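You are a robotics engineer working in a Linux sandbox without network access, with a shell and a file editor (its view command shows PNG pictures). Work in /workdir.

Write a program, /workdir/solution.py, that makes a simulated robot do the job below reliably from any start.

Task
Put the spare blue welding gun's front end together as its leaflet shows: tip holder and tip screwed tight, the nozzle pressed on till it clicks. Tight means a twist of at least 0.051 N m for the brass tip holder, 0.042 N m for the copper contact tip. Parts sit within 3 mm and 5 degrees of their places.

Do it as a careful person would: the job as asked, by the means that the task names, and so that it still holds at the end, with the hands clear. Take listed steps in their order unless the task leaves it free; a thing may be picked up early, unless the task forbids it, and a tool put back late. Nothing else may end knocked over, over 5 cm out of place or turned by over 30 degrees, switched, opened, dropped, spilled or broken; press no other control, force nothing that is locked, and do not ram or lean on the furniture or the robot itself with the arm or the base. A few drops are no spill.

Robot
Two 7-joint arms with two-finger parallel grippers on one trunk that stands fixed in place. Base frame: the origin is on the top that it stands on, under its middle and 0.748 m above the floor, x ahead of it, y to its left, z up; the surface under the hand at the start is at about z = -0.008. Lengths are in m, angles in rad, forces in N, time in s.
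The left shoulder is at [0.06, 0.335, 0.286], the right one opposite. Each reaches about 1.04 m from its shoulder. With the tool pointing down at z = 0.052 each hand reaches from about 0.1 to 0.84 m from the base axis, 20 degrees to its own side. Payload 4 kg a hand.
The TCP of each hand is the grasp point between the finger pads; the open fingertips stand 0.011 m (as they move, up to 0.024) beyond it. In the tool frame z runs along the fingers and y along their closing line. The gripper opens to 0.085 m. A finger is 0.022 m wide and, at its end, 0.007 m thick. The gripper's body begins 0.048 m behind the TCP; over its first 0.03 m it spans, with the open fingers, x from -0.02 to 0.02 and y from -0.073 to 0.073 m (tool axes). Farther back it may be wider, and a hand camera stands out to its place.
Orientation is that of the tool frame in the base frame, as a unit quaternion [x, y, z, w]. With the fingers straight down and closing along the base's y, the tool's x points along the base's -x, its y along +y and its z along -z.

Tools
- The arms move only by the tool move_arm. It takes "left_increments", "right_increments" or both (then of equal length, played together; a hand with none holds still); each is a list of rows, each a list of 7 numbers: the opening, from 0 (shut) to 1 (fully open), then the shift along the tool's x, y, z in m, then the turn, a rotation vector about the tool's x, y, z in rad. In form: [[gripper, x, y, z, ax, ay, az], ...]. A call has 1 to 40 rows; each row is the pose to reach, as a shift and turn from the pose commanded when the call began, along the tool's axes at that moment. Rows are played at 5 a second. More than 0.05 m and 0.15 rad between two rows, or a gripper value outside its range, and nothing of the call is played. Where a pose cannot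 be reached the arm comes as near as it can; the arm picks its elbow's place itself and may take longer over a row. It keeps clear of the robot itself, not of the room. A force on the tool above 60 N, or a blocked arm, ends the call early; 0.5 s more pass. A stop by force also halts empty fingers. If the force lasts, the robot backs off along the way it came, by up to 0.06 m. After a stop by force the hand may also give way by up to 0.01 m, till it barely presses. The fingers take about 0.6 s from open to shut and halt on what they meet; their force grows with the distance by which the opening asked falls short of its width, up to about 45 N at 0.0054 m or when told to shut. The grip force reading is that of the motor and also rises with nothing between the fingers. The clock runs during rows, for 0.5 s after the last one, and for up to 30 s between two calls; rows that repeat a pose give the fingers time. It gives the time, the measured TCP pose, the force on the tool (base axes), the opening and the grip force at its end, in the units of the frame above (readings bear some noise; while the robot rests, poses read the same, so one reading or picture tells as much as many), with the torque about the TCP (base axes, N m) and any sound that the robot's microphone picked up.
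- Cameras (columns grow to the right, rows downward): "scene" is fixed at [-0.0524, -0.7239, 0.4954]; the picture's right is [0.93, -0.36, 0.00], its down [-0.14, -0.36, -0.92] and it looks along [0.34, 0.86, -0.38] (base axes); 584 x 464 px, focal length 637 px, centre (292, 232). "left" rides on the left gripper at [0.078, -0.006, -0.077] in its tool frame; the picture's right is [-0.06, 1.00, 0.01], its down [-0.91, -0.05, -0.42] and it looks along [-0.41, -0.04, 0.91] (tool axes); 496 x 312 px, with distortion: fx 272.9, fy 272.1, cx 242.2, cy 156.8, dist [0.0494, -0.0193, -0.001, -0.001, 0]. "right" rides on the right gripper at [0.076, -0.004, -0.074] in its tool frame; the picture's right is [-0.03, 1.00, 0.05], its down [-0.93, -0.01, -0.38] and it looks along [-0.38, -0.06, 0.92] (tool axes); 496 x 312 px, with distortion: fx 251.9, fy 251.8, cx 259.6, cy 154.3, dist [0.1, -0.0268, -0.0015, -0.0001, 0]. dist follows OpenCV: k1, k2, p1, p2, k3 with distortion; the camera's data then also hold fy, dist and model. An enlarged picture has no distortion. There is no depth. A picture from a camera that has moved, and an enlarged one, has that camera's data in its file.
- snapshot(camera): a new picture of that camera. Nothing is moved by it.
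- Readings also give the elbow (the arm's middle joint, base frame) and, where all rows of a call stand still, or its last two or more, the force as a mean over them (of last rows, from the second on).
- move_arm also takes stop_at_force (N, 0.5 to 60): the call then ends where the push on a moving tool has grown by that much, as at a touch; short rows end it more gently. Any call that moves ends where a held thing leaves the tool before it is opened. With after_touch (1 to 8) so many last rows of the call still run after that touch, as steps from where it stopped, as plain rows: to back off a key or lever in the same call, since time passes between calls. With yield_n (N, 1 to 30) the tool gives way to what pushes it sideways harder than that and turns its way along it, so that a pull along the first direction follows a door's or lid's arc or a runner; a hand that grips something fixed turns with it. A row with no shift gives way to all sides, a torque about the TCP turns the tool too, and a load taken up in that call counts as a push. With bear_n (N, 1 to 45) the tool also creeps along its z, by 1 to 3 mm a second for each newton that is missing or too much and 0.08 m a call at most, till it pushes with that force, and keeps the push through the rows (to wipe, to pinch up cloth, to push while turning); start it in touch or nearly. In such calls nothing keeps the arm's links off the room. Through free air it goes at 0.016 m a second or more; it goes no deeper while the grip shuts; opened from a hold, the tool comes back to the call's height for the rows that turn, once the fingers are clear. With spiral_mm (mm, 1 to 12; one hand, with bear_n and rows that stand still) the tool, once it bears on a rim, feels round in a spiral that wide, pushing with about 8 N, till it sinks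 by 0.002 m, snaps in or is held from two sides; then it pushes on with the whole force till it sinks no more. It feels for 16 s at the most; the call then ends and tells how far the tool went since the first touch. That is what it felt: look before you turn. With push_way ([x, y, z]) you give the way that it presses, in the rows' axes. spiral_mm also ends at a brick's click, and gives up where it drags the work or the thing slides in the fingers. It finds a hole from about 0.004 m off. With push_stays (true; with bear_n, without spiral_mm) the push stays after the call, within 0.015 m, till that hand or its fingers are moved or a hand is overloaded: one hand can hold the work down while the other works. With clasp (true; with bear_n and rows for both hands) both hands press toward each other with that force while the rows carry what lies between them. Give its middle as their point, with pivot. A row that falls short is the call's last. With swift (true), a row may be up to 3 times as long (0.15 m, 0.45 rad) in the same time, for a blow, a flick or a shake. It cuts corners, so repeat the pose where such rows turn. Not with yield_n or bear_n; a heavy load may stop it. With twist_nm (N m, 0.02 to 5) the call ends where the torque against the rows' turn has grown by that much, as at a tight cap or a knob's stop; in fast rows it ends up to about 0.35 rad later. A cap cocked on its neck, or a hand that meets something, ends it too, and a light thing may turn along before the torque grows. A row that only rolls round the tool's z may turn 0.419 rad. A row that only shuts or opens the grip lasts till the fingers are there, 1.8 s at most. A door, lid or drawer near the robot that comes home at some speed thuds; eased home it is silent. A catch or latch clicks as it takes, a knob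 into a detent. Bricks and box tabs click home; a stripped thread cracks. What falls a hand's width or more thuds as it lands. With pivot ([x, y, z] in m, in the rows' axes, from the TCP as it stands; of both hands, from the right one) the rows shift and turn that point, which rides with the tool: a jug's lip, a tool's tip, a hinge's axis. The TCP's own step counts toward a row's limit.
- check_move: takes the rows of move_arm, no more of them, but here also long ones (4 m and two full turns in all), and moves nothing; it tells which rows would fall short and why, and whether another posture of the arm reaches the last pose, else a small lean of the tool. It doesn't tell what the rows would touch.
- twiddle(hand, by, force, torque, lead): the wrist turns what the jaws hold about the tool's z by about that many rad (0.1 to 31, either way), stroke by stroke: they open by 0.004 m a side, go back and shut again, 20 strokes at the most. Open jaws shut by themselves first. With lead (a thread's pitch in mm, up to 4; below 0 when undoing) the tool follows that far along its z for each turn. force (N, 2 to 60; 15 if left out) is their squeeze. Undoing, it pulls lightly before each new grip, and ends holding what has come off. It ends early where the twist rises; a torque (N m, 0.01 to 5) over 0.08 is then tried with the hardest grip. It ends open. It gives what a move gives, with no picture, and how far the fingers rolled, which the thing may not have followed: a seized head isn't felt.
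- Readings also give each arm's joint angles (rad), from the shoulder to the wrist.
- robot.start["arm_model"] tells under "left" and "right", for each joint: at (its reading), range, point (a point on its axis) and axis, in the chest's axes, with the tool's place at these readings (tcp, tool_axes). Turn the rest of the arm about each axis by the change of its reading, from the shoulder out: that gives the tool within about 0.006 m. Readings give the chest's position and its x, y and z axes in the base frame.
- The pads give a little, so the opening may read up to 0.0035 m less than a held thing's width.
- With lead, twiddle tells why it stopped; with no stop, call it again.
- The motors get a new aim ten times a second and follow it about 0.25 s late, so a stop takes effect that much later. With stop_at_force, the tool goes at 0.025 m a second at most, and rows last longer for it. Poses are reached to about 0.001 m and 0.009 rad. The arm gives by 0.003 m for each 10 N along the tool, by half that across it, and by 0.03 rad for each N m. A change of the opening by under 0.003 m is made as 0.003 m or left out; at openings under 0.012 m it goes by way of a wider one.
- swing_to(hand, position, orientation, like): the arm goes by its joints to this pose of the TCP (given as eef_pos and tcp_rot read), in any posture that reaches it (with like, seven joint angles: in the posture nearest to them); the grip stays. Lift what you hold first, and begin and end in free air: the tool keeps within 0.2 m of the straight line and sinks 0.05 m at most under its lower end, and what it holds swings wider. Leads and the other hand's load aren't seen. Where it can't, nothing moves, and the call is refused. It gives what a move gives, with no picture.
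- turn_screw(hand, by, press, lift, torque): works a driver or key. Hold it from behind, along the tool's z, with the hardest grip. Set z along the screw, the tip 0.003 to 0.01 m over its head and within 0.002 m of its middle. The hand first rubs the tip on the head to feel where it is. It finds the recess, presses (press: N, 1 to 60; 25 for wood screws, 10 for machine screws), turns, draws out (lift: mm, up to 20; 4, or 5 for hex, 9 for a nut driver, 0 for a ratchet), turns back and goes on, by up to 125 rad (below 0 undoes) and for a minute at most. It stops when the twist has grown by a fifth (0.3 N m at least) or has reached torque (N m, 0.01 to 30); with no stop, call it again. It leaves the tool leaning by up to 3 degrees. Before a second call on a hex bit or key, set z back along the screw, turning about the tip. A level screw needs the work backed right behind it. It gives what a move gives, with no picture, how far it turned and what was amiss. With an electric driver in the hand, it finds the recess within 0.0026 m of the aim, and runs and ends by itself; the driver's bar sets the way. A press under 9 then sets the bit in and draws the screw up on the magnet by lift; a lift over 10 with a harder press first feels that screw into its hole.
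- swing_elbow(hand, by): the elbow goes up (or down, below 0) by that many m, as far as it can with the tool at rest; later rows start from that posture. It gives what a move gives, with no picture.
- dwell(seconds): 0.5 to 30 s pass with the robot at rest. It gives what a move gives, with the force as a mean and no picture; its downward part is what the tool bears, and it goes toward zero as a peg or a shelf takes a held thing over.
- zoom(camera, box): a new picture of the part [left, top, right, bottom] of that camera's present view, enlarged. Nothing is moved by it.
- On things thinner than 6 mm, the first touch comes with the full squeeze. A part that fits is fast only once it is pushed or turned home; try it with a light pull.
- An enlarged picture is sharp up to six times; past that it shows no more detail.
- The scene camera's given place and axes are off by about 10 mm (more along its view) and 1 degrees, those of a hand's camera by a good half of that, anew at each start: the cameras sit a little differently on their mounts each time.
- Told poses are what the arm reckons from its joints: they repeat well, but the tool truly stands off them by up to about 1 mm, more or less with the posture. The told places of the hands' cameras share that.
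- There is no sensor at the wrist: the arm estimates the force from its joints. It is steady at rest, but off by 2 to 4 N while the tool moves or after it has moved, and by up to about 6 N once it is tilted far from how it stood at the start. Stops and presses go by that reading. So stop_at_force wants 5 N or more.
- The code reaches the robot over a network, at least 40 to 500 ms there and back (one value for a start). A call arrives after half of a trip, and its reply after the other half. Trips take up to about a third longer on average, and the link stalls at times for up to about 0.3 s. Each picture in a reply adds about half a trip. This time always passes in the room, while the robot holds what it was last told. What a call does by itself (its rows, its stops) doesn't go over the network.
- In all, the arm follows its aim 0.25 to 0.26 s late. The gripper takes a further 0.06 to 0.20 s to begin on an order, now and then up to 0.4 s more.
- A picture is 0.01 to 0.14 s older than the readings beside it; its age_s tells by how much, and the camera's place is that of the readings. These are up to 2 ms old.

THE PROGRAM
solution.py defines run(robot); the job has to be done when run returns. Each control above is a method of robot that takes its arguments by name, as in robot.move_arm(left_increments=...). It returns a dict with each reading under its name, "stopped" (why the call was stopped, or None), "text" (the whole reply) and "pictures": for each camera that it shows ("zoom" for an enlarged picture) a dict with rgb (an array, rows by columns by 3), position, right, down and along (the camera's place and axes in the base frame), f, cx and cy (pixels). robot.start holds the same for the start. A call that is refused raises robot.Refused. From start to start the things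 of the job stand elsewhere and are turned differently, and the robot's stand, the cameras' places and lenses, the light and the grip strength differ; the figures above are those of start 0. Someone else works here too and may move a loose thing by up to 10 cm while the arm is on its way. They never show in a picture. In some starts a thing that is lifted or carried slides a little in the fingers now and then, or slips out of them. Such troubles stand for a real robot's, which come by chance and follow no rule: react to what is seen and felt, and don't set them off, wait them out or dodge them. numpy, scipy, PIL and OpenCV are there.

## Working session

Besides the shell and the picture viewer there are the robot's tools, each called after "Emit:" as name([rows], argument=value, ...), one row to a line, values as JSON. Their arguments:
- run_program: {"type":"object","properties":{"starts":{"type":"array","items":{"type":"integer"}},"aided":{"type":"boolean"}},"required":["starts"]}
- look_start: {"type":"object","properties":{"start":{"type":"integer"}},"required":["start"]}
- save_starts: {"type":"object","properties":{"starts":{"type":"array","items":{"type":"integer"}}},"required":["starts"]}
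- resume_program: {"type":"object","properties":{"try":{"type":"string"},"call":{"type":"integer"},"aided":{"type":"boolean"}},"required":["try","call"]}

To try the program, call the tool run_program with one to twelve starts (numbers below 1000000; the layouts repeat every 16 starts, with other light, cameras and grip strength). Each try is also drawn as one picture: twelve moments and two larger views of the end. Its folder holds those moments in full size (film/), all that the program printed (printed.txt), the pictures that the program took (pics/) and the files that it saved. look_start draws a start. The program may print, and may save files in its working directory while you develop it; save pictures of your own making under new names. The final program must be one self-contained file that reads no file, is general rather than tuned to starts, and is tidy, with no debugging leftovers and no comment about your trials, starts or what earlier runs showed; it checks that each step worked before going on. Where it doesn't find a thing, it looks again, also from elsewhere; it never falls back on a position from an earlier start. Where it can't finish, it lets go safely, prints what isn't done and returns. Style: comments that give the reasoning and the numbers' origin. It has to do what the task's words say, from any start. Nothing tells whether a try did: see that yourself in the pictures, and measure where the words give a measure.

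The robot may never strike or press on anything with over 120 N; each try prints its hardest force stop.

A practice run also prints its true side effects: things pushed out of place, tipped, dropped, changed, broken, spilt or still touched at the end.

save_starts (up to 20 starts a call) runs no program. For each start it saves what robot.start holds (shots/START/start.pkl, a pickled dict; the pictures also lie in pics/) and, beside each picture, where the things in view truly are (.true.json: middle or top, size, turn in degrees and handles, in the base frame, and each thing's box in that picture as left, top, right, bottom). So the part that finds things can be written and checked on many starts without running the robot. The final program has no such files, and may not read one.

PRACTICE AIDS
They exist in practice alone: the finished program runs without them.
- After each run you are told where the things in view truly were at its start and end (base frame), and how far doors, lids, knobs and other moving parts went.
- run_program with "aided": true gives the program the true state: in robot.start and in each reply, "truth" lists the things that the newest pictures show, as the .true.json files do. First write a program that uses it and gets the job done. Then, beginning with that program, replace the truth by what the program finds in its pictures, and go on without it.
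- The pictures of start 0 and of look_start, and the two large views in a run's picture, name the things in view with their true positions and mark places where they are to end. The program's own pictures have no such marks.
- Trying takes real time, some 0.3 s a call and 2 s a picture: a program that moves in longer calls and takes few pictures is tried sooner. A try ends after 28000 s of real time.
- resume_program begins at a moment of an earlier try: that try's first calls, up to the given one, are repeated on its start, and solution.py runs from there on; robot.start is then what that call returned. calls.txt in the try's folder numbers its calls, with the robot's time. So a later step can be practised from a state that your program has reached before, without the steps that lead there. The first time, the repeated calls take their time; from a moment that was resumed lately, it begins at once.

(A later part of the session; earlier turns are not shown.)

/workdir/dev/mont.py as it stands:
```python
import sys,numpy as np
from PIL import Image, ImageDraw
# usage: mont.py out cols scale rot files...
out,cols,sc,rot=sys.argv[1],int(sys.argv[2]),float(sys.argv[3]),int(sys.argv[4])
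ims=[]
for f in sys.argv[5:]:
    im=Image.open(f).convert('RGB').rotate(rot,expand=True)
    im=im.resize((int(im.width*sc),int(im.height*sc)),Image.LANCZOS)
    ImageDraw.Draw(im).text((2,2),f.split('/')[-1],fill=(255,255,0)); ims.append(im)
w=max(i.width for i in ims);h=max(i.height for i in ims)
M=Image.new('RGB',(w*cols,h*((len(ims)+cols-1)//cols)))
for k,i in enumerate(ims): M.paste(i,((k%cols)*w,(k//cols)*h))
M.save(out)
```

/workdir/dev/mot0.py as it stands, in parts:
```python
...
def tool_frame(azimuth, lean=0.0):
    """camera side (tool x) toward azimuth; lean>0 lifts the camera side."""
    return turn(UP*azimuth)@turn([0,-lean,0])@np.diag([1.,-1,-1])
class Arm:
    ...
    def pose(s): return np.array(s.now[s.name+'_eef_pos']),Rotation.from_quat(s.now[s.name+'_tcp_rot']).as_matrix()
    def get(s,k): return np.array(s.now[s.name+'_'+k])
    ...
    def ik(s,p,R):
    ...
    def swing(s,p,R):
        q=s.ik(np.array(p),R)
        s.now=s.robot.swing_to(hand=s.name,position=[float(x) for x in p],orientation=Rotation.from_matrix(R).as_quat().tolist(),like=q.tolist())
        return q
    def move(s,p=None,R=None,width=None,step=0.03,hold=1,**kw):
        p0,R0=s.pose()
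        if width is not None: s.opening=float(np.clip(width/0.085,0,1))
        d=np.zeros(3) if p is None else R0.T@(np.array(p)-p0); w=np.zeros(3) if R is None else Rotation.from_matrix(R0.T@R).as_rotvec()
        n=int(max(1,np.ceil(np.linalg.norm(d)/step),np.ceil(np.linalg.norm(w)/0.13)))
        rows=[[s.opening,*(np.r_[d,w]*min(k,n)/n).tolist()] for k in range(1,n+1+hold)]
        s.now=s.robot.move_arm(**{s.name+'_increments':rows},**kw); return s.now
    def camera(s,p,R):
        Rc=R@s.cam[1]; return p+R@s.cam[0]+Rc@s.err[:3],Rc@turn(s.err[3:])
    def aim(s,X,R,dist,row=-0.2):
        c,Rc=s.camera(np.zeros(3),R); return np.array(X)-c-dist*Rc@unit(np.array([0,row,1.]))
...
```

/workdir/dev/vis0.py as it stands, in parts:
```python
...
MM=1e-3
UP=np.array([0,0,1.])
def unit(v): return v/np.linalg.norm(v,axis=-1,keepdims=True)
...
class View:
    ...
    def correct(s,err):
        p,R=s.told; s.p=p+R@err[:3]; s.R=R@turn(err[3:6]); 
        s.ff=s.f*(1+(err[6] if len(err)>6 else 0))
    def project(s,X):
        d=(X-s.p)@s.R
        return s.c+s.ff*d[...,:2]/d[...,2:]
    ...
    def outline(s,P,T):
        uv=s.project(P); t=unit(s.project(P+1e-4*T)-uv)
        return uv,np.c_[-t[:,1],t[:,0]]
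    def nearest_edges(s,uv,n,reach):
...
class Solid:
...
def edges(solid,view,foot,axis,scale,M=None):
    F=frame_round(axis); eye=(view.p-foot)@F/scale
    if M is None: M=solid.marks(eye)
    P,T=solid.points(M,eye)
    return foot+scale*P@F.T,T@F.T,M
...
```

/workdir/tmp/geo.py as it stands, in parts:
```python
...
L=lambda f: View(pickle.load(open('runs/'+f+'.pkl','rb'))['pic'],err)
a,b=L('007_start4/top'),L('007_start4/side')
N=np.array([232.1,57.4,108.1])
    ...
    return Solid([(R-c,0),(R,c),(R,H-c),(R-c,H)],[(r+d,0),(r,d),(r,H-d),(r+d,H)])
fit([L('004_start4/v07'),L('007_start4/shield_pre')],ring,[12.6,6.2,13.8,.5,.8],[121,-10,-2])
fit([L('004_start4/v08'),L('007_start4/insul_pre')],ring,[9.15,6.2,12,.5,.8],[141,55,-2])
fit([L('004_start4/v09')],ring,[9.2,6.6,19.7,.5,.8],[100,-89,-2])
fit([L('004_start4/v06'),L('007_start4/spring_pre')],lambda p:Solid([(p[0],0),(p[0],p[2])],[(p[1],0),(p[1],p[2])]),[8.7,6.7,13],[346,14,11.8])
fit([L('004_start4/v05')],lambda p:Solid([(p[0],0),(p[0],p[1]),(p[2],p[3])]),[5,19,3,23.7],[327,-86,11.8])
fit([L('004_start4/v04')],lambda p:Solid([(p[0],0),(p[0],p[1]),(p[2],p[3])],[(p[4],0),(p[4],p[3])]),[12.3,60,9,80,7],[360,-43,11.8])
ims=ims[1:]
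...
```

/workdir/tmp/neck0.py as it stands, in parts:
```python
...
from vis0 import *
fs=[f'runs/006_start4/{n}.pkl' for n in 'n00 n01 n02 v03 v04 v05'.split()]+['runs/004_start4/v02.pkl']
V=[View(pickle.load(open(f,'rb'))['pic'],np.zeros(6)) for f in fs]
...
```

View /workdir/tmp/a.png

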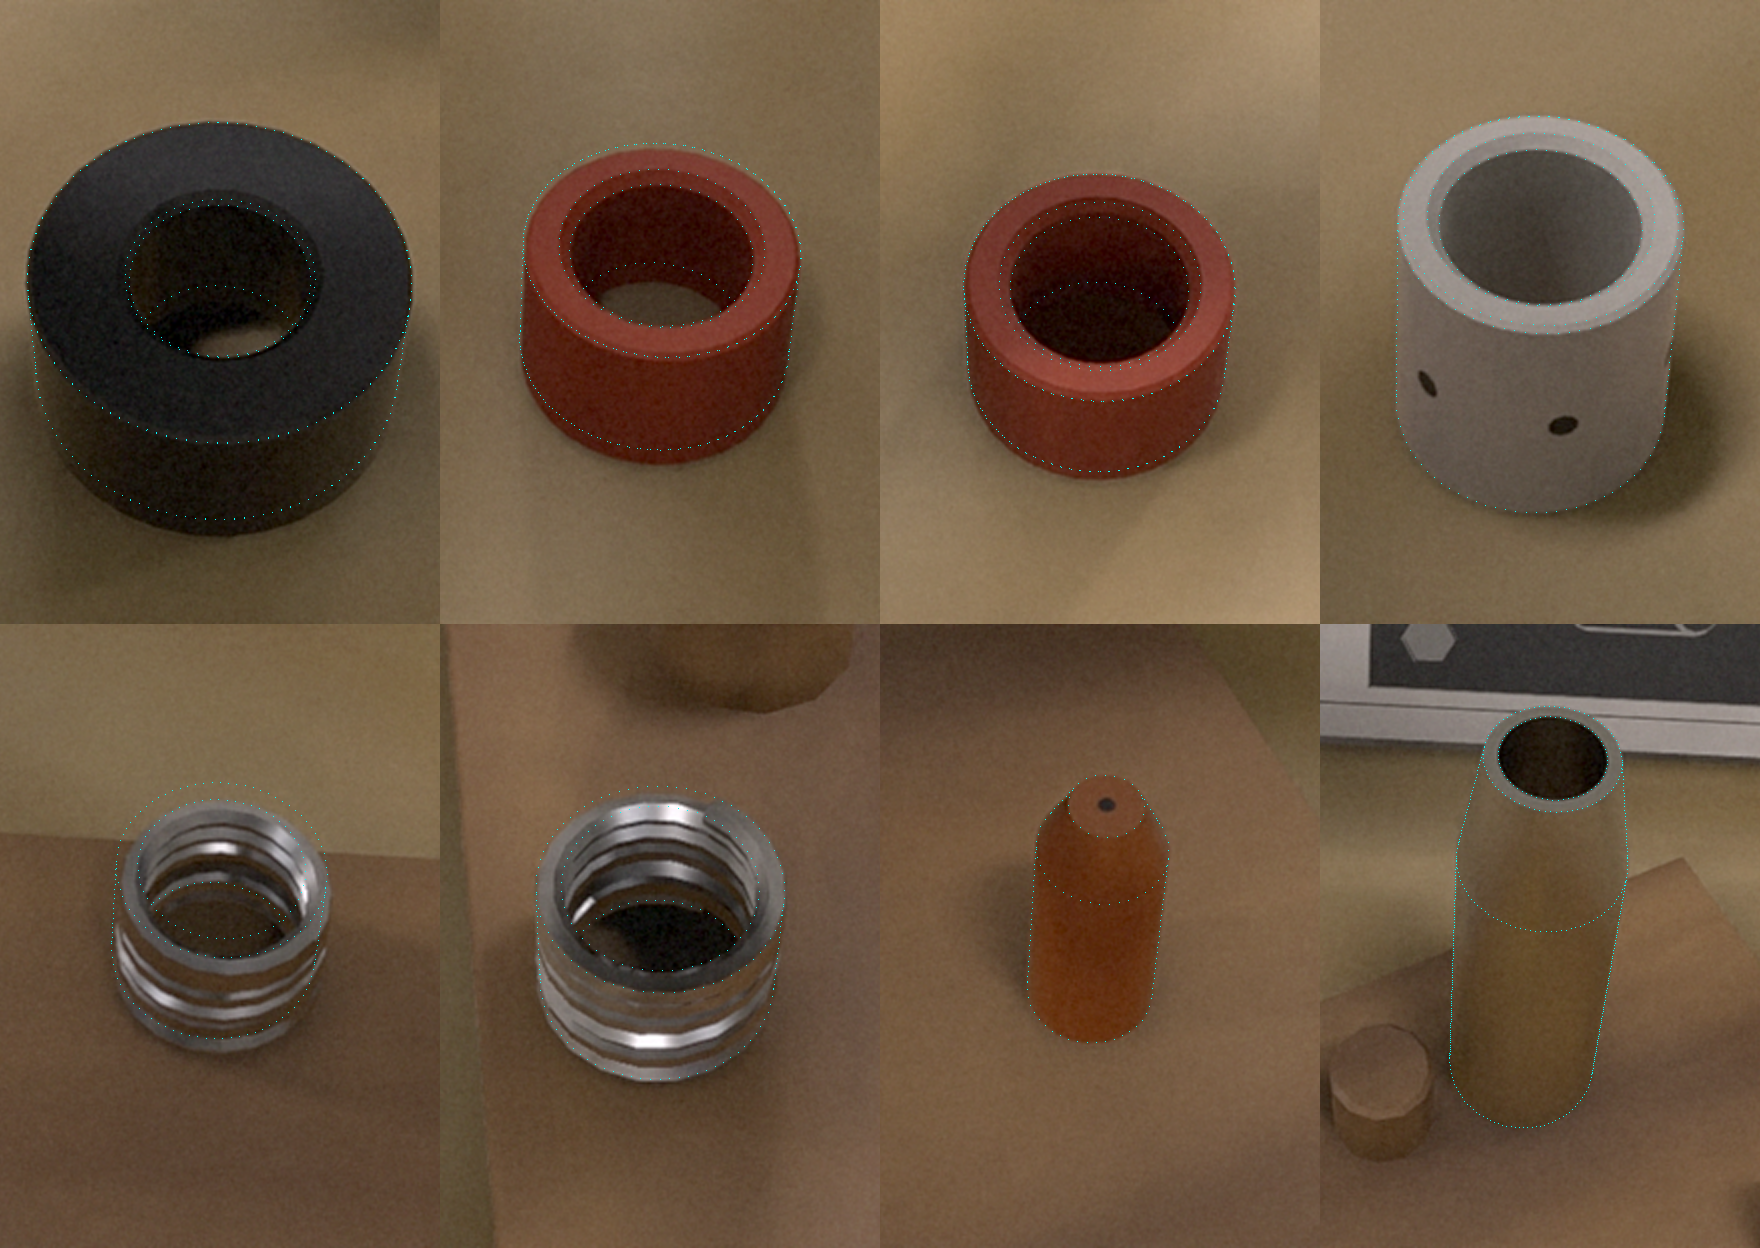

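```bash
cd /workdir && cat > tmp/geo2.py <<'E'
import sys; sys.path.insert(0,'dev')
from vis0 import *
np.set_printoptions(suppress=True,linewidth=150)
err=np.array([3.96,-.66,-21.24,-11.07,-6.16,11.39,0])
L=lambda f: View(pickle.load(open('runs/'+f+'.pkl','rb'))['pic'],err*MM)
def ring(p):
    R,r,H,c,d=p
    return Solid([(R-c,0),(R,c),(R,H-c),(R-c,H)],[(r+d,0),(r,d),(r,H-d),(r+d,H)])
def neck(p): 
    fr,ft,sr,sl,ch,tr,tl,tc=p
    return Solid([(fr,-ft),(fr,0),(sr,0.001),(sr,sl-ch),(sr-ch,sl),(tr,sl+.001),(tr,tl-tc),(tr-tc,tl)])
O=[('neck',[L('006_start4/'+n) for n in 'n00 n01 n02 v03 v04 v05'.split()]+[L('004_start4/v02'),L('007_start4/top'),L('007_start4/shield_on')],neck,[12.54,4,5.97,40.2,1.4,3.94,49,.9],[232.1,57.4,108.1],0),
('shield',[L('004_start4/v07'),L('007_start4/shield_pre')],ring,[13.2,6.3,13.8,.4,.8],[121,-10,-2.1],1),
('ins',[L('004_start4/v08'),L('007_start4/insul_pre')],ring,[9.35,6.3,11.8,.4,.8],[141,55,-2.1],1),
('dif',[L('004_start4/v09')],ring,[9.35,6.7,19.7,.4,.8],[100,-89,-2.1],1),
('tip',[L('004_start4/v05')],lambda p:Solid([(p[0],0),(p[0],p[1]),(p[2],p[3])]),[4.9,18.5,2.8,23.7],[327,-86,11.7],1),
('noz',[L('004_start4/v04')],lambda p:Solid([(p[0],0),(p[0],p[1]),(p[2],p[3])],[(p[4],0),(p[4],p[3])]),[12.3,57.5,9.2,80,7.2],[360,-43,11.7],1)]
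obs=[]
for name,V,make,p0,foot,known in O:
  for v in V:
    x=np.array(foot,float);S=make(p0)
    for reach in (25,20,14,10,8,5,4,3,2,2):
        P,T,M=edges(S,v,x*MM,UP,1); uv,n=v.outline(P,T); q,w=v.nearest_edges(uv,n,reach*v.f/1400+1)
        o=least_squares(lambda x:((v.project(edges(S,v,x*MM,UP,1,M)[0])-q)*n).sum(1)*w,x,loss='soft_l1',f_scale=reach/4); x=o.x
    d=unit(x*MM-v.p)
    print(name,(x-foot).round(2),'along',((x-foot)@d).round(2),'dist',np.linalg.norm(x-v.p/MM).round(),np.median(np.abs(o.fun[o.fun!=0])).round(2))
    obs.append((name,v,M,n,q,w))
for freef in (0,1):
    x0=np.r_[err,np.concatenate([np.r_[o[4],1] for o in O])]
    def res(x,show=False):
        r=[]
        for name,v,M,n,q,w in obs:
            i=[o[0] for o in O].index(name); y=x[7+4*i:11+4*i]; v.correct(x[:7]*MM)
            e=((v.project(edges(O[i][2](O[i][3]),v,y[:3]*MM,UP,y[3],M)[0])-q)*n).sum(1)*w
            r.append(e/np.sqrt(len(e))); r.append((y[:3]-O[i][4])*O[i][5])
            if show: print(name,np.median(np.abs(e[e!=0])).round(2),end='; ')
        return np.concatenate(r+[x[6:7]*(0.001 if freef else 100)])
    o=least_squares(res,x0); print(o.x[:7].round(2),o.cost); print(o.x[7:].reshape(-1,4).round(3)); res(o.x,True);print()
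E
python3 tmp/geo2.py
```

```text
neck [ 0.08  0.02 -0.13] along 0.16 dist 209.0 0.25
neck [-0.02 -0.53  0.93] along -1.05 dist 209.0 0.27
neck [ 0.37 -0.16  0.74] along -0.82 dist 210.0 0.32
neck [ 0.06 -0.21  0.23] along -0.32 dist 186.0 0.17
neck [-0.33  1.86 -1.76] along 2.58 dist 307.0 0.19
neck [ 1.03  0.19 -1.23] along 1.61 dist 240.0 0.18
neck [-0.53  0.12 -0.37] along 0.3 dist 222.0 0.23
neck [-2.62  0.29 -5.11] along 5.72 dist 422.0 0.27
neck [ 0.55 -0.65  0.03] along -0.07 dist 232.0 0.29
shield [ 0.38 -4.71  1.22] along -3.87 dist 203.0 0.26
shield [ 2.69 -2.79  2.4 ] along -3.85 dist 173.0 0.3
ins [-0.29 -3.03  0.44] along -2.25 dist 203.0 0.27
ins [ 1.01 -2.67  1.81] along -2.98 dist 172.0 0.29
dif [ 3.87 -4.86  3.21] along -6.31 dist 202.0 0.26
tip [-2.33 -0.28  0.38] along -1.57 dist 226.0 0.14
noz [-2.18 -0.84  0.26] along -1.22 dist 253.0 0.11
[  3.82   0.69 -18.51 -10.47  -7.84  12.18  -0.  ] 12.247294668236709
[[232.403  57.314 110.777   0.978]
 [120.845 -11.197  -2.506   1.006]
 [141.015  54.529  -2.022   1.   ]
 [100.146 -89.994  -2.712   1.018]
 [326.962 -86.735  11.728   0.997]
 [359.93  -44.029  11.734   0.999]]
neck 0.56; neck 0.62; neck 1.73; neck 0.5; neck 0.45; neck 0.37; neck 1.93; neck 0.48; neck 0.75; shield 0.33; shield 0.83; ins 0.41; ins 0.47; dif 0.39; tip 0.22; noz 0.48; 
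[  3.82   0.68 -18.35 -10.57  -7.79  12.16  -0.97] 12.246733453400768
[[232.403  57.314 110.776   0.978]
 [120.846 -11.196  -2.507   1.006]
 [141.017  54.529  -2.022   1.   ]
 [100.146 -89.993  -2.712   1.018]
 [326.96  -86.735  11.727   0.997]
 [359.929 -44.029  11.733   0.999]]
neck 0.55; neck 0.62; neck 1.73; neck 0.51; neck 0.44; neck 0.37; neck 1.93; neck 0.46; neck 0.75; shield 0.33; shield 0.83; ins 0.41; ins 0.47; dif 0.39; tip 0.22; noz 0.49; 
```

```bash
cd /workdir
cat > dev/e6.py <<'E'
def zz(A,box,name):
    o=A.robot.zoom(camera=A.name,box=[float(b) for b in box]); A.truth=o.get('truth')
    pickle.dump(dict(pic=o['pictures']['zoom'],pose=A.pose(),truth=A.truth,width=A.get('width'),cam=A.cam,hand=A.name),open(name+'.pkl','wb'))
def run(robot):
    L,A=Arm(robot,'left'),Arm(robot,'right'); T={}
    pickle.dump(robot.start,open('start.pkl','wb'))
    for H,y in((L,0.27),(A,-0.27)):
        H.now=L.now
        H.swing([0.36,y,0.38],tool_frame(0,0.08))
    for H in (L,A):
        H.now=A.now
        zz(H,[0,0,496,312],'over_'+H.name)
        T.update({t['name']:t for t in H.truth})
        for w,z in((0.085,1.6),(0.05,2),(0.02,2.2)):
            H.move(width=w,hold=4); p,R=H.pose(); c,Rc=H.camera(p,R); d=Rc.T@(p+R@[0.005,0,0.008]-c); half=np.array([248,156])/z
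            mid=np.clip(np.array([H.lens['cx'],H.lens['cy']])+H.lens['f']*d[:2]/d[2],half,[496,312]-half)
            zz(H,[*(mid-half),*(mid+half)],f'pad_{H.name}_{int(w*1000)}')
        H.move(width=0.085,hold=0)
    C=np.array(T['copper contact tip']['centre'])+[-0.03,0.08,-0.015]
    for H,O,sg in((L,A,1),(A,L,-1)):
        O.swing([0.3,-sg*0.6,0.4],tool_frame(-sg*0.8))
        for k,az in enumerate((1.0,2.1)):
            R=tool_frame(sg*az,-0.15); p=H.aim(C,R,0.48,row=-0.15)
            q=H.ik(p,R)
            if q is None or (np.abs(q)>H.range[:,1]-0.05).any(): print('no',H.name,k,p,q); continue
            try: H.swing(p,R)
            except robot.Refused as e: print(e); continue
            zz(H,[90,0,406,199],f'sur_{H.name}{k}a'); zz(H,[90,113,406,312],f'sur_{H.name}{k}b')
E
cat dev/vis0.py dev/mot0.py dev/e6.py > solution.py
```

```text
(no output)
```

Emit:
run_program(starts=[0,1,3,4,6,7,8,11], aided=true)

```text
start 0: the program ran to its end; ended at 71 s after 29 calls; force stops 0; side effects: none; picture: runs/010_start0/film.png
truly, at the start (base frame, m): black heat shield middle [0.387, -0.038, 0.013], turned 73.0 degrees; red insulator middle [0.224, -0.095, -0.002], turned 117.0 degrees; white gas diffuser middle [0.432, -0.125, 0.002], turned -10.0 degrees; brass tip holder middle [0.303, -0.12, 0.014], turned 37.0 degrees; copper contact tip middle [0.327, -0.152, 0.014], turned -84.0 degrees; gas nozzle middle [0.372, -0.098, 0.046], turned 149.0 degrees; welding gun leaflet middle [0.586, 0.111, 0.135], turned -83.0 degrees; long steel rib middle [0.376, -0.326, 0.024], turned -84.0 degrees; black leg insert middle [0.472, -0.185, 0.002], turned -117.0 degrees; long steel rib middle [0.341, -0.329, 0.024], turned -84.0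 degrees; black leg insert middle [0.511, -0.267, 0.002], turned -54.0 degrees; long steel rib middle [0.305, -0.333, 0.024], turned -84.0 degrees; hand guard middle [0.313, 0.289, -0.002], turned -85.0 degrees; gun parts board middle [0.323, -0.103, 0.007], turned -84.0 degrees; black leg insert middle [0.46, -0.344, 0.002], turned -83.0 degrees; long steel rib middle [0.269, -0.337, 0.024], turned -84.0 degrees
truly, at the end (base frame, m): black heat shield middle [0.387, -0.038, 0.013], turned 73.0 degrees; red insulator middle [0.224, -0.095, -0.002], turned 117.0 degrees; nozzle spring middle [0.193, -0.014, -0.001], turned 146.0 degrees; white gas diffuser middle [0.432, -0.125, 0.002], turned -10.0 degrees; brass tip holder middle [0.303, -0.12, 0.014], turned 37.0 degrees; copper contact tip middle [0.327, -0.152, 0.014], turned -84.0 degrees; gas nozzle middle [0.372, -0.098, 0.046], turned 149.0 degrees; dumbbell leaflet middle [0.528, 0.611, 0.135], turned -84.0 degrees; dumbbell grip middle [0.269, 0.43, 0.048], turned -44.0 degrees; gun parts board middle [0.323, -0.103, 0.007], turned -84.0 degrees; rusty dumbbell disc middle [0.219, 0.597, 0.008], turned -129.0 degrees; long steel rib middle [0.269, -0.337, 0.024], turned -84.0 degrees; long steel rib middle [0.305, -0.333, 0.024], turned -84.0 degrees; long steel rib middle [0.341, -0.329, 0.024], turned -84.0 degrees; long steel rib middle [0.376, -0.326, 0.024], turned -84.0 degrees; long rib comb middle [0.323, -0.331, 0.005], turned -84.0 degrees
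no left 1 [0.25721757 0.03215305 0.37108069] [ 0.97343505 -0.00430861  0.          1.66942143 -0.01049703  1.32689445
 -3.07203236]

start 1: the program ran to its end; ended at 77 s after 32 calls; force stops 0; side effects: none; picture: runs/010_start1/film.png
truly, at the start (base frame, m): black heat shield middle [0.16, 0.026, 0.0], turned 7.0 degrees; red insulator middle [0.383, 0.031, -0.001], turned -95.0 degrees; nozzle spring middle [0.171, 0.065, -0.001], turned -12.0 degrees; white gas diffuser middle [0.233, 0.115, 0.002], turned 162.0 degrees; brass tip holder middle [0.269, 0.009, 0.021], turned -94.0 degrees; copper contact tip middle [0.287, -0.03, 0.015], turned -93.0 degrees; gas nozzle middle [0.341, 0.019, 0.048], turned 82.0 degrees; welding gun leaflet middle [0.557, 0.095, 0.122], turned -88.0 degrees; dumbbell grip middle [0.325, 0.581, 0.046], turned -88.0 degrees; black leg insert middle [0.397, -0.099, 0.002], turned -104.0 degrees; black leg insert middle [0.418, -0.189, 0.002], turned -118.0 degrees; gun parts board middle [0.29, 0.021, 0.008], turned -93.0 degrees; hand guard middle [0.282, 0.354, -0.001], turned -49.0 degrees; dumbbell leaflet middle [0.6, 0.695, 0.122], turned -83.0 degrees; long steel rib middle [0.312, -0.212, 0.025], turned -93.0 degrees; hand guard middle [0.247, 0.489, -0.001], turned -60.0 degrees
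truly, at the end (base frame, m): black heat shield middle [0.16, 0.026, 0.0], turned 7.0 degrees; red insulator middle [0.383, 0.031, -0.001], turned -95.0 degrees; nozzle spring middle [0.171, 0.065, -0.001], turned -12.0 degrees; white gas diffuser middle [0.233, 0.115, 0.002], turned 162.0 degrees; brass tip holder middle [0.269, 0.009, 0.021], turned -94.0 degrees; copper contact tip middle [0.287, -0.03, 0.015], turned -93.0 degrees; gas nozzle middle [0.341, 0.019, 0.048], turned 82.0 degrees; dumbbell grip middle [0.325, 0.581, 0.046], turned -88.0 degrees; gun parts board middle [0.29, 0.021, 0.008], turned -93.0 degrees; timing sprocket middle [0.19, 0.594, 0.005], turned -55.0 degrees; long steel rib middle [0.203, -0.206, 0.025], turned -93.0 degrees; rusty dumbbell disc middle [0.27, 0.728, 0.007], turned -107.0 degrees; long steel rib middle [0.239, -0.208, 0.025], turned -93.0 degrees; hand guard middle [0.247, 0.489, -0.001], turned -60.0 degrees; long steel rib middle [0.275, -0.21, 0.025], turned -93.0 degrees; long steel rib middle [0.312, -0.212, 0.025], turned -93.0 degrees

start 3: the program ran to its end; ended at 71 s after 32 calls; force stops 0; side effects: none; picture: runs/010_start3/film.png
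truly, at the start (base frame, m): black heat shield middle [0.366, -0.359, 0.015], turned -103.0 degrees; red insulator middle [0.385, -0.199, -0.001], turned -134.0 degrees; nozzle spring middle [0.191, -0.359, 0.0], turned -120.0 degrees; white gas diffuser middle [0.328, -0.206, 0.002], turned -90.0 degrees; brass tip holder middle [0.317, -0.315, 0.022], turned 140.0 degrees; copper contact tip middle [0.309, -0.352, 0.016], turned -86.0 degrees; gas nozzle middle [0.358, -0.296, 0.05], turned 101.0 degrees; welding gun leaflet middle [0.579, -0.183, 0.133], turned -94.0 degrees; long steel rib middle [0.354, -0.529, 0.025], turned -86.0 degrees; long steel rib middle [0.318, -0.531, 0.025], turned -86.0 degrees; black leg insert middle [0.423, -0.418, 0.003], turned -86.0 degrees; black leg insert middle [0.428, -0.49, 0.003], turned -86.0 degrees; long steel rib middle [0.283, -0.534, 0.025], turned -86.0 degrees; black leg insert middle [0.433, -0.562, 0.003], turned -86.0 degrees; long steel rib middle [0.247, -0.536, 0.025], turned -86.0 degrees; long rib comb middle [0.3, -0.532, 0.005], turned -86.0 degrees
truly, at the end (base frame, m): black heat shield middle [0.366, -0.359, 0.015], turned -103.0 degrees; red insulator middle [0.385, -0.199, -0.001], turned -134.0 degrees; nozzle spring middle [0.191, -0.359, 0.0], turned -120.0 degrees; white gas diffuser middle [0.328, -0.206, 0.002], turned -90.0 degrees; brass tip holder middle [0.317, -0.315, 0.022], turned 140.0 degrees; copper contact tip middle [0.309, -0.352, 0.016], turned -86.0 degrees; gas nozzle middle [0.358, -0.296, 0.05], turned 101.0 degrees; long steel rib middle [0.247, -0.536, 0.025], turned -86.0 degrees; long steel rib middle [0.283, -0.534, 0.025], turned -86.0 degrees; long steel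 rib middle [0.318, -0.531, 0.025], turned -86.0 degrees; gun parts board middle [0.305, -0.3, 0.008], turned -86.0 degrees; long steel rib middle [0.354, -0.529, 0.025], turned -86.0 degrees; long rib comb middle [0.3, -0.532, 0.005], turned -86.0 degrees; black leg insert middle [0.423, -0.418, 0.003], turned -86.0 degrees; black leg insert middle [0.428, -0.49, 0.003], turned -86.0 degrees; dumbbell leaflet middle [0.549, 0.401, 0.133], turned -92.0 degrees

start 4: the program ran to its end; ended at 57 s after 26 calls; force stops 0; side effects: none; picture: runs/010_start4/film.png
truly, at the start (base frame, m): black heat shield middle [0.121, -0.01, 0.005], turned -160.0 degrees; red insulator middle [0.141, 0.055, 0.004], turned -94.0 degrees; nozzle spring middle [0.346, 0.014, 0.018], turned -98.0 degrees; white gas diffuser middle [0.1, -0.089, 0.008], turned 90.0 degrees; brass tip holder middle [0.293, -0.031, 0.019], turned 89.0 degrees; copper contact tip middle [0.327, -0.086, 0.02], turned -65.0 degrees; gas nozzle middle [0.36, -0.043, 0.051], turned 122.0 degrees; welding gun leaflet middle [0.543, -0.005, 0.138], turned -93.0 degrees; black leg insert middle [0.338, -0.168, 0.007], turned -103.0 degrees; black leg insert middle [0.375, -0.277, 0.007], turned -71.0 degrees; gun parts board middle [0.306, -0.041, 0.013], turned -65.0 degrees; black leg insert middle [0.386, -0.346, 0.007], turned -66.0 degrees; long steel rib middle [0.247, -0.318, 0.026], turned -89.0 degrees; long steel rib middle [0.215, -0.319, 0.026], turned -89.0 degrees; long steel rib middle [0.183, -0.319, 0.026], turned -89.0 degrees; hand guard middle [0.262, 0.31, 0.003], turned -93.0 degrees
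truly, at the end (base frame, m): black heat shield middle [0.121, -0.01, 0.005], turned -160.0 degrees; red insulator middle [0.141, 0.055, 0.004], turned -94.0 degrees; nozzle spring middle [0.346, 0.014, 0.018], turned -98.0 degrees; white gas diffuser middle [0.1, -0.089, 0.008], turned 90.0 degrees; brass tip holder middle [0.293, -0.031, 0.019], turned 89.0 degrees; copper contact tip middle [0.327, -0.086, 0.02], turned -65.0 degrees; gas nozzle middle [0.36, -0.043, 0.051], turned 122.0 degrees; welding gun leaflet middle [0.543, -0.005, 0.138], turned -93.0 degrees; black leg insert middle [0.338, -0.168, 0.007], turned -103.0 degrees; dumbbell grip middle [0.314, 0.458, 0.052], turned -99.0 degrees; gun parts board middle [0.306, -0.041, 0.013], turned -65.0 degrees; rusty dumbbell disc middle [0.29, 0.594, 0.012], turned -44.0 degrees; black leg insert middle [0.375, -0.277, 0.007], turned -71.0 degrees; long steel rib middle [0.247, -0.318, 0.026], turned -89.0 degrees; dumbbell leaflet middle [0.571, 0.591, 0.138], turned -85.0 degrees; long steel rib middle [0.215, -0.319, 0.026], turned -89.0 degrees
no left 1 [0.2052949  0.10770087 0.36020836] [ 0.97559868 -0.22473886  0.          1.8911621  -0.01015976  1.32543142
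 -3.0741197 ]
no right 1 [ 0.21308154 -0.10461963  0.36969051] [ 0.95503596 -0.20869158  0.          1.8496062  -0.01321545  1.35130138
 -3.0528028 ]

start 6: the program ran to its end; ended at 79 s after 32 calls; force stops 0; side effects: none; picture: runs/010_start6/film.png
truly, at the start (base frame, m): black heat shield middle [0.199, 0.246, -0.001], turned 109.0 degrees; red insulator middle [0.148, 0.119, -0.002], turned -163.0 degrees; nozzle spring middle [0.395, 0.208, -0.001], turned 169.0 degrees; white gas diffuser middle [0.152, 0.26, 0.002], turned -91.0 degrees; brass tip holder middle [0.278, 0.133, 0.02], turned -15.0 degrees; copper contact tip middle [0.272, 0.105, 0.014], turned -84.0 degrees; gas nozzle middle [0.315, 0.159, 0.046], turned -127.0 degrees; long steel rib middle [0.335, -0.066, 0.024], turned -84.0 degrees; long steel rib middle [0.3, -0.07, 0.024], turned -84.0 degrees; black leg insert middle [0.446, 0.051, 0.002], turned -60.0 degrees; long steel rib middle [0.264, -0.074, 0.024], turned -84.0 degrees; black leg insert middle [0.475, -0.033, 0.002], turned -92.0 degrees; black leg insert middle [0.415, -0.096, 0.002], turned -84.0 degrees; long steel rib middle [0.229, -0.077, 0.024], turned -84.0 degrees; long rib comb middle [0.282, -0.072, 0.005], turned -84.0 degrees; gun parts board middle [0.267, 0.154, 0.007], turned -84.0 degrees
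truly, at the end (base frame, m): black heat shield middle [0.199, 0.246, -0.001], turned 109.0 degrees; red insulator middle [0.148, 0.119, -0.002], turned -163.0 degrees; nozzle spring middle [0.395, 0.208, -0.001], turned 169.0 degrees; white gas diffuser middle [0.152, 0.26, 0.002], turned -91.0 degrees; brass tip holder middle [0.278, 0.133, 0.02], turned -15.0 degrees; copper contact tip middle [0.272, 0.105, 0.014], turned -84.0 degrees; gas nozzle middle [0.315, 0.159, 0.046], turned -127.0 degrees; gun parts board middle [0.267, 0.154, 0.007], turned -84.0 degrees; hand guard middle [0.272, 0.654, -0.002], turned -95.0 degrees; long steel rib middle [0.229, -0.077, 0.024], turned -84.0 degrees; long steel rib middle [0.264, -0.074, 0.024], turned -84.0 degrees; hand guard middle [0.238, 0.493, -0.002], turned -120.0 degrees; long steel rib middle [0.3, -0.07, 0.024], turned -84.0 degrees; long steel rib middle [0.335, -0.066, 0.024], turned -84.0 degrees; timing sprocket middle [0.126, 0.551, 0.004], turned -138.0 degrees; long rib comb middle [0.282, -0.072, 0.005], turned -84.0 degrees

start 7: the program ran to its end; ended at 73 s after 32 calls; force stops 0; side effects: none; picture: runs/010_start7/film.png
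truly, at the start (base frame, m): black heat shield middle [0.233, -0.057, 0.017], turned 34.0 degrees; red insulator middle [0.219, 0.016, 0.001], turned 158.0 degrees; nozzle spring middle [0.339, -0.035, 0.016], turned 120.0 degrees; white gas diffuser middle [0.259, 0.012, 0.004], turned -8.0 degrees; brass tip holder middle [0.267, -0.088, 0.024], turned 111.0 degrees; copper contact tip middle [0.264, -0.14, 0.018], turned -94.0 degrees; gas nozzle middle [0.32, -0.091, 0.052], turned 118.0 degrees; welding gun leaflet middle [0.546, 0.053, 0.135], turned -86.0 degrees; black leg insert middle [0.387, -0.217, 0.005], turned -120.0 degrees; black leg insert middle [0.364, -0.293, 0.005], turned -94.0 degrees; long steel rib middle [0.286, -0.321, 0.027], turned -94.0 degrees; black leg insert middle [0.359, -0.364, 0.005], turned -94.0 degrees; long steel rib middle [0.25, -0.319, 0.027], turned -94.0 degrees; black leg insert middle [0.371, -0.463, 0.005], turned -107.0 degrees; long steel rib middle [0.213, -0.317, 0.027], turned -94.0 degrees; long rib comb middle [0.232, -0.318, 0.007], turned -94.0 degrees
truly, at the end (base frame, m): black heat shield middle [0.233, -0.057, 0.017], turned 34.0 degrees; red insulator middle [0.219, 0.016, 0.001], turned 158.0 degrees; nozzle spring middle [0.339, -0.035, 0.016], turned 120.0 degrees; white gas diffuser middle [0.259, 0.012, 0.004], turned -8.0 degrees; brass tip holder middle [0.267, -0.088, 0.024], turned 111.0 degrees; copper contact tip middle [0.264, -0.14, 0.018], turned -94.0 degrees; gas nozzle middle [0.32, -0.091, 0.052], turned 118.0 degrees; long steel rib middle [0.177, -0.314, 0.027], turned -94.0 degrees; long steel rib middle [0.213, -0.317, 0.027], turned -94.0 degrees; long steel rib middle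 [0.25, -0.319, 0.027], turned -94.0 degrees; long steel rib middle [0.286, -0.321, 0.027], turned -94.0 degrees; long rib comb middle [0.232, -0.318, 0.007], turned -94.0 degrees; dumbbell grip middle [0.341, 0.452, 0.051], turned -76.0 degrees; gun parts board middle [0.267, -0.088, 0.01], turned -94.0 degrees; rusty dumbbell disc middle [0.205, 0.612, 0.009], turned -111.0 degrees; black leg insert middle [0.364, -0.293, 0.005], turned -94.0 degrees

start 8: the program ran to its end; ended at 66 s after 32 calls; force stops 0; side effects: none; picture: runs/010_start8/film.png
truly, at the start (base frame, m): black heat shield middle [0.481, 0.028, 0.009], turned -87.0 degrees; red insulator middle [0.274, 0.251, 0.003], turned 80.0 degrees; nozzle spring middle [0.244, 0.056, 0.003], turned 69.0 degrees; white gas diffuser middle [0.381, 0.208, 0.007], turned -1.0 degrees; brass tip holder middle [0.377, 0.087, 0.024], turned 146.0 degrees; copper contact tip middle [0.391, 0.047, 0.019], turned -93.0 degrees; gas nozzle middle [0.442, 0.093, 0.05], turned -149.0 degrees; welding gun leaflet middle [0.644, 0.307, 0.125], turned -97.0 degrees; hand guard middle [0.415, 0.449, 0.003], turned -43.0 degrees; dumbbell grip middle [0.376, 0.604, 0.052], turned -95.0 degrees; long steel rib middle [0.277, -0.089, 0.027], turned -40.0 degrees; hand guard middle [0.445, 0.592, 0.003], turned -59.0 degrees; long steel rib middle [0.255, -0.115, 0.027], turned -40.0 degrees; black leg insert middle [0.445, -0.025, 0.006], turned -96.0 degrees; black leg insert middle [0.458, -0.097, 0.006], turned -75.0 degrees; long steel rib middle [0.233, -0.141, 0.027], turned -40.0 degrees
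truly, at the end (base frame, m): black heat shield middle [0.481, 0.028, 0.009], turned -87.0 degrees; red insulator middle [0.274, 0.251, 0.003], turned 80.0 degrees; nozzle spring middle [0.244, 0.056, 0.003], turned 69.0 degrees; white gas diffuser middle [0.381, 0.208, 0.007], turned -1.0 degrees; brass tip holder middle [0.377, 0.087, 0.024], turned 146.0 degrees; copper contact tip middle [0.391, 0.047, 0.019], turned -93.0 degrees; gas nozzle middle [0.442, 0.093, 0.05], turned -149.0 degrees; long steel rib middle [0.277, -0.089, 0.027], turned -40.0 degrees; dumbbell grip middle [0.376, 0.604, 0.052], turned -95.0 degrees; long steel rib middle [0.255, -0.115, 0.027], turned -40.0 degrees; long steel rib middle [0.233, -0.141, 0.027], turned -40.0 degrees; gun parts board middle [0.394, 0.095, 0.011], turned -93.0 degrees; black leg insert middle [0.445, -0.025, 0.006], turned -96.0 degrees; timing sprocket middle [0.298, 0.583, 0.009], turned -114.0 degrees; long steel rib middle [0.211, -0.167, 0.027], turned -40.0 degrees; long rib comb middle [0.244, -0.128, 0.009], turned -40.0 degrees

start 11: the program ran to its end; ended at 64 s after 29 calls; force stops 0; side effects: none; picture: runs/010_start11/film.png
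truly, at the start (base frame, m): black heat shield middle [0.233, -0.01, -0.002], turned -10.0 degrees; red insulator middle [0.248, 0.036, 0.0], turned -92.0 degrees; nozzle spring middle [0.377, -0.189, -0.002], turned -6.0 degrees; white gas diffuser middle [0.197, -0.174, 0.001], turned -104.0 degrees; brass tip holder middle [0.333, -0.114, 0.013], turned -127.0 degrees; copper contact tip middle [0.318, -0.134, 0.014], turned -94.0 degrees; gas nozzle middle [0.372, -0.085, 0.047], turned -128.0 degrees; black leg insert middle [0.418, -0.287, 0.0], turned -94.0 degrees; black leg insert middle [0.423, -0.215, 0.0], turned -94.0 degrees; long steel rib middle [0.339, -0.316, 0.022], turned -94.0 degrees; welding gun leaflet middle [0.576, 0.017, 0.116], turned -97.0 degrees; black leg insert middle [0.423, -0.367, 0.0], turned -93.0 degrees; long steel rib middle [0.304, -0.313, 0.022], turned -94.0 degrees; long steel rib middle [0.269, -0.311, 0.022], turned -94.0 degrees; black leg insert middle [0.414, -0.439, 0.0], turned -95.0 degrees; long rib comb middle [0.286, -0.312, 0.003], turned -94.0 degrees
truly, at the end (base frame, m): black heat shield middle [0.233, -0.01, -0.002], turned -10.0 degrees; red insulator middle [0.248, 0.036, 0.0], turned -92.0 degrees; nozzle spring middle [0.377, -0.189, -0.002], turned -6.0 degrees; white gas diffuser middle [0.197, -0.174, 0.001], turned -104.0 degrees; brass tip holder middle [0.333, -0.114, 0.013], turned -127.0 degrees; copper contact tip middle [0.318, -0.134, 0.014], turned -94.0 degrees; gas nozzle middle [0.372, -0.085, 0.047], turned -128.0 degrees; long steel rib middle [0.233, -0.309, 0.022], turned -94.0 degrees; long steel rib middle [0.269, -0.311, 0.022], turned -94.0 degrees; long steel rib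 middle [0.304, -0.313, 0.022], turned -94.0 degrees; long steel rib middle [0.339, -0.316, 0.022], turned -94.0 degrees; long rib comb middle [0.286, -0.312, 0.003], turned -94.0 degrees; gun parts board middle [0.321, -0.082, 0.006], turned -94.0 degrees; dumbbell grip middle [0.399, 0.475, 0.046], turned -61.0 degrees; black leg insert middle [0.423, -0.215, 0.0], turned -94.0 degrees; rusty dumbbell disc middle [0.275, 0.624, 0.006], turned -45.0 degrees
no left 1 [0.23639697 0.03272836 0.3746848 ] [ 1.03025405e+00 -3.24859586e-02  0.00000000e+00  1.68485671e+00
 -1.63196821e-03  1.33914664e+00 -3.12992340e+00]
```

```bash
cd /workdir
python3 dev/mont.py tmp/a.png 4 0.9 0 runs/010_start{0,1,4,8}/pics/0{07,08,09,10,11,12,13,14,15,16,17,18,19,20}_zoom.png 2>/dev/null || python3 dev/mont.py tmp/a.png 4 0.9 0 $(for s in 0 1 4 8; do ls runs/010_start$s/pics/*zoom.png | sed -n 5,8p; done)
```

```text
(no output)
```

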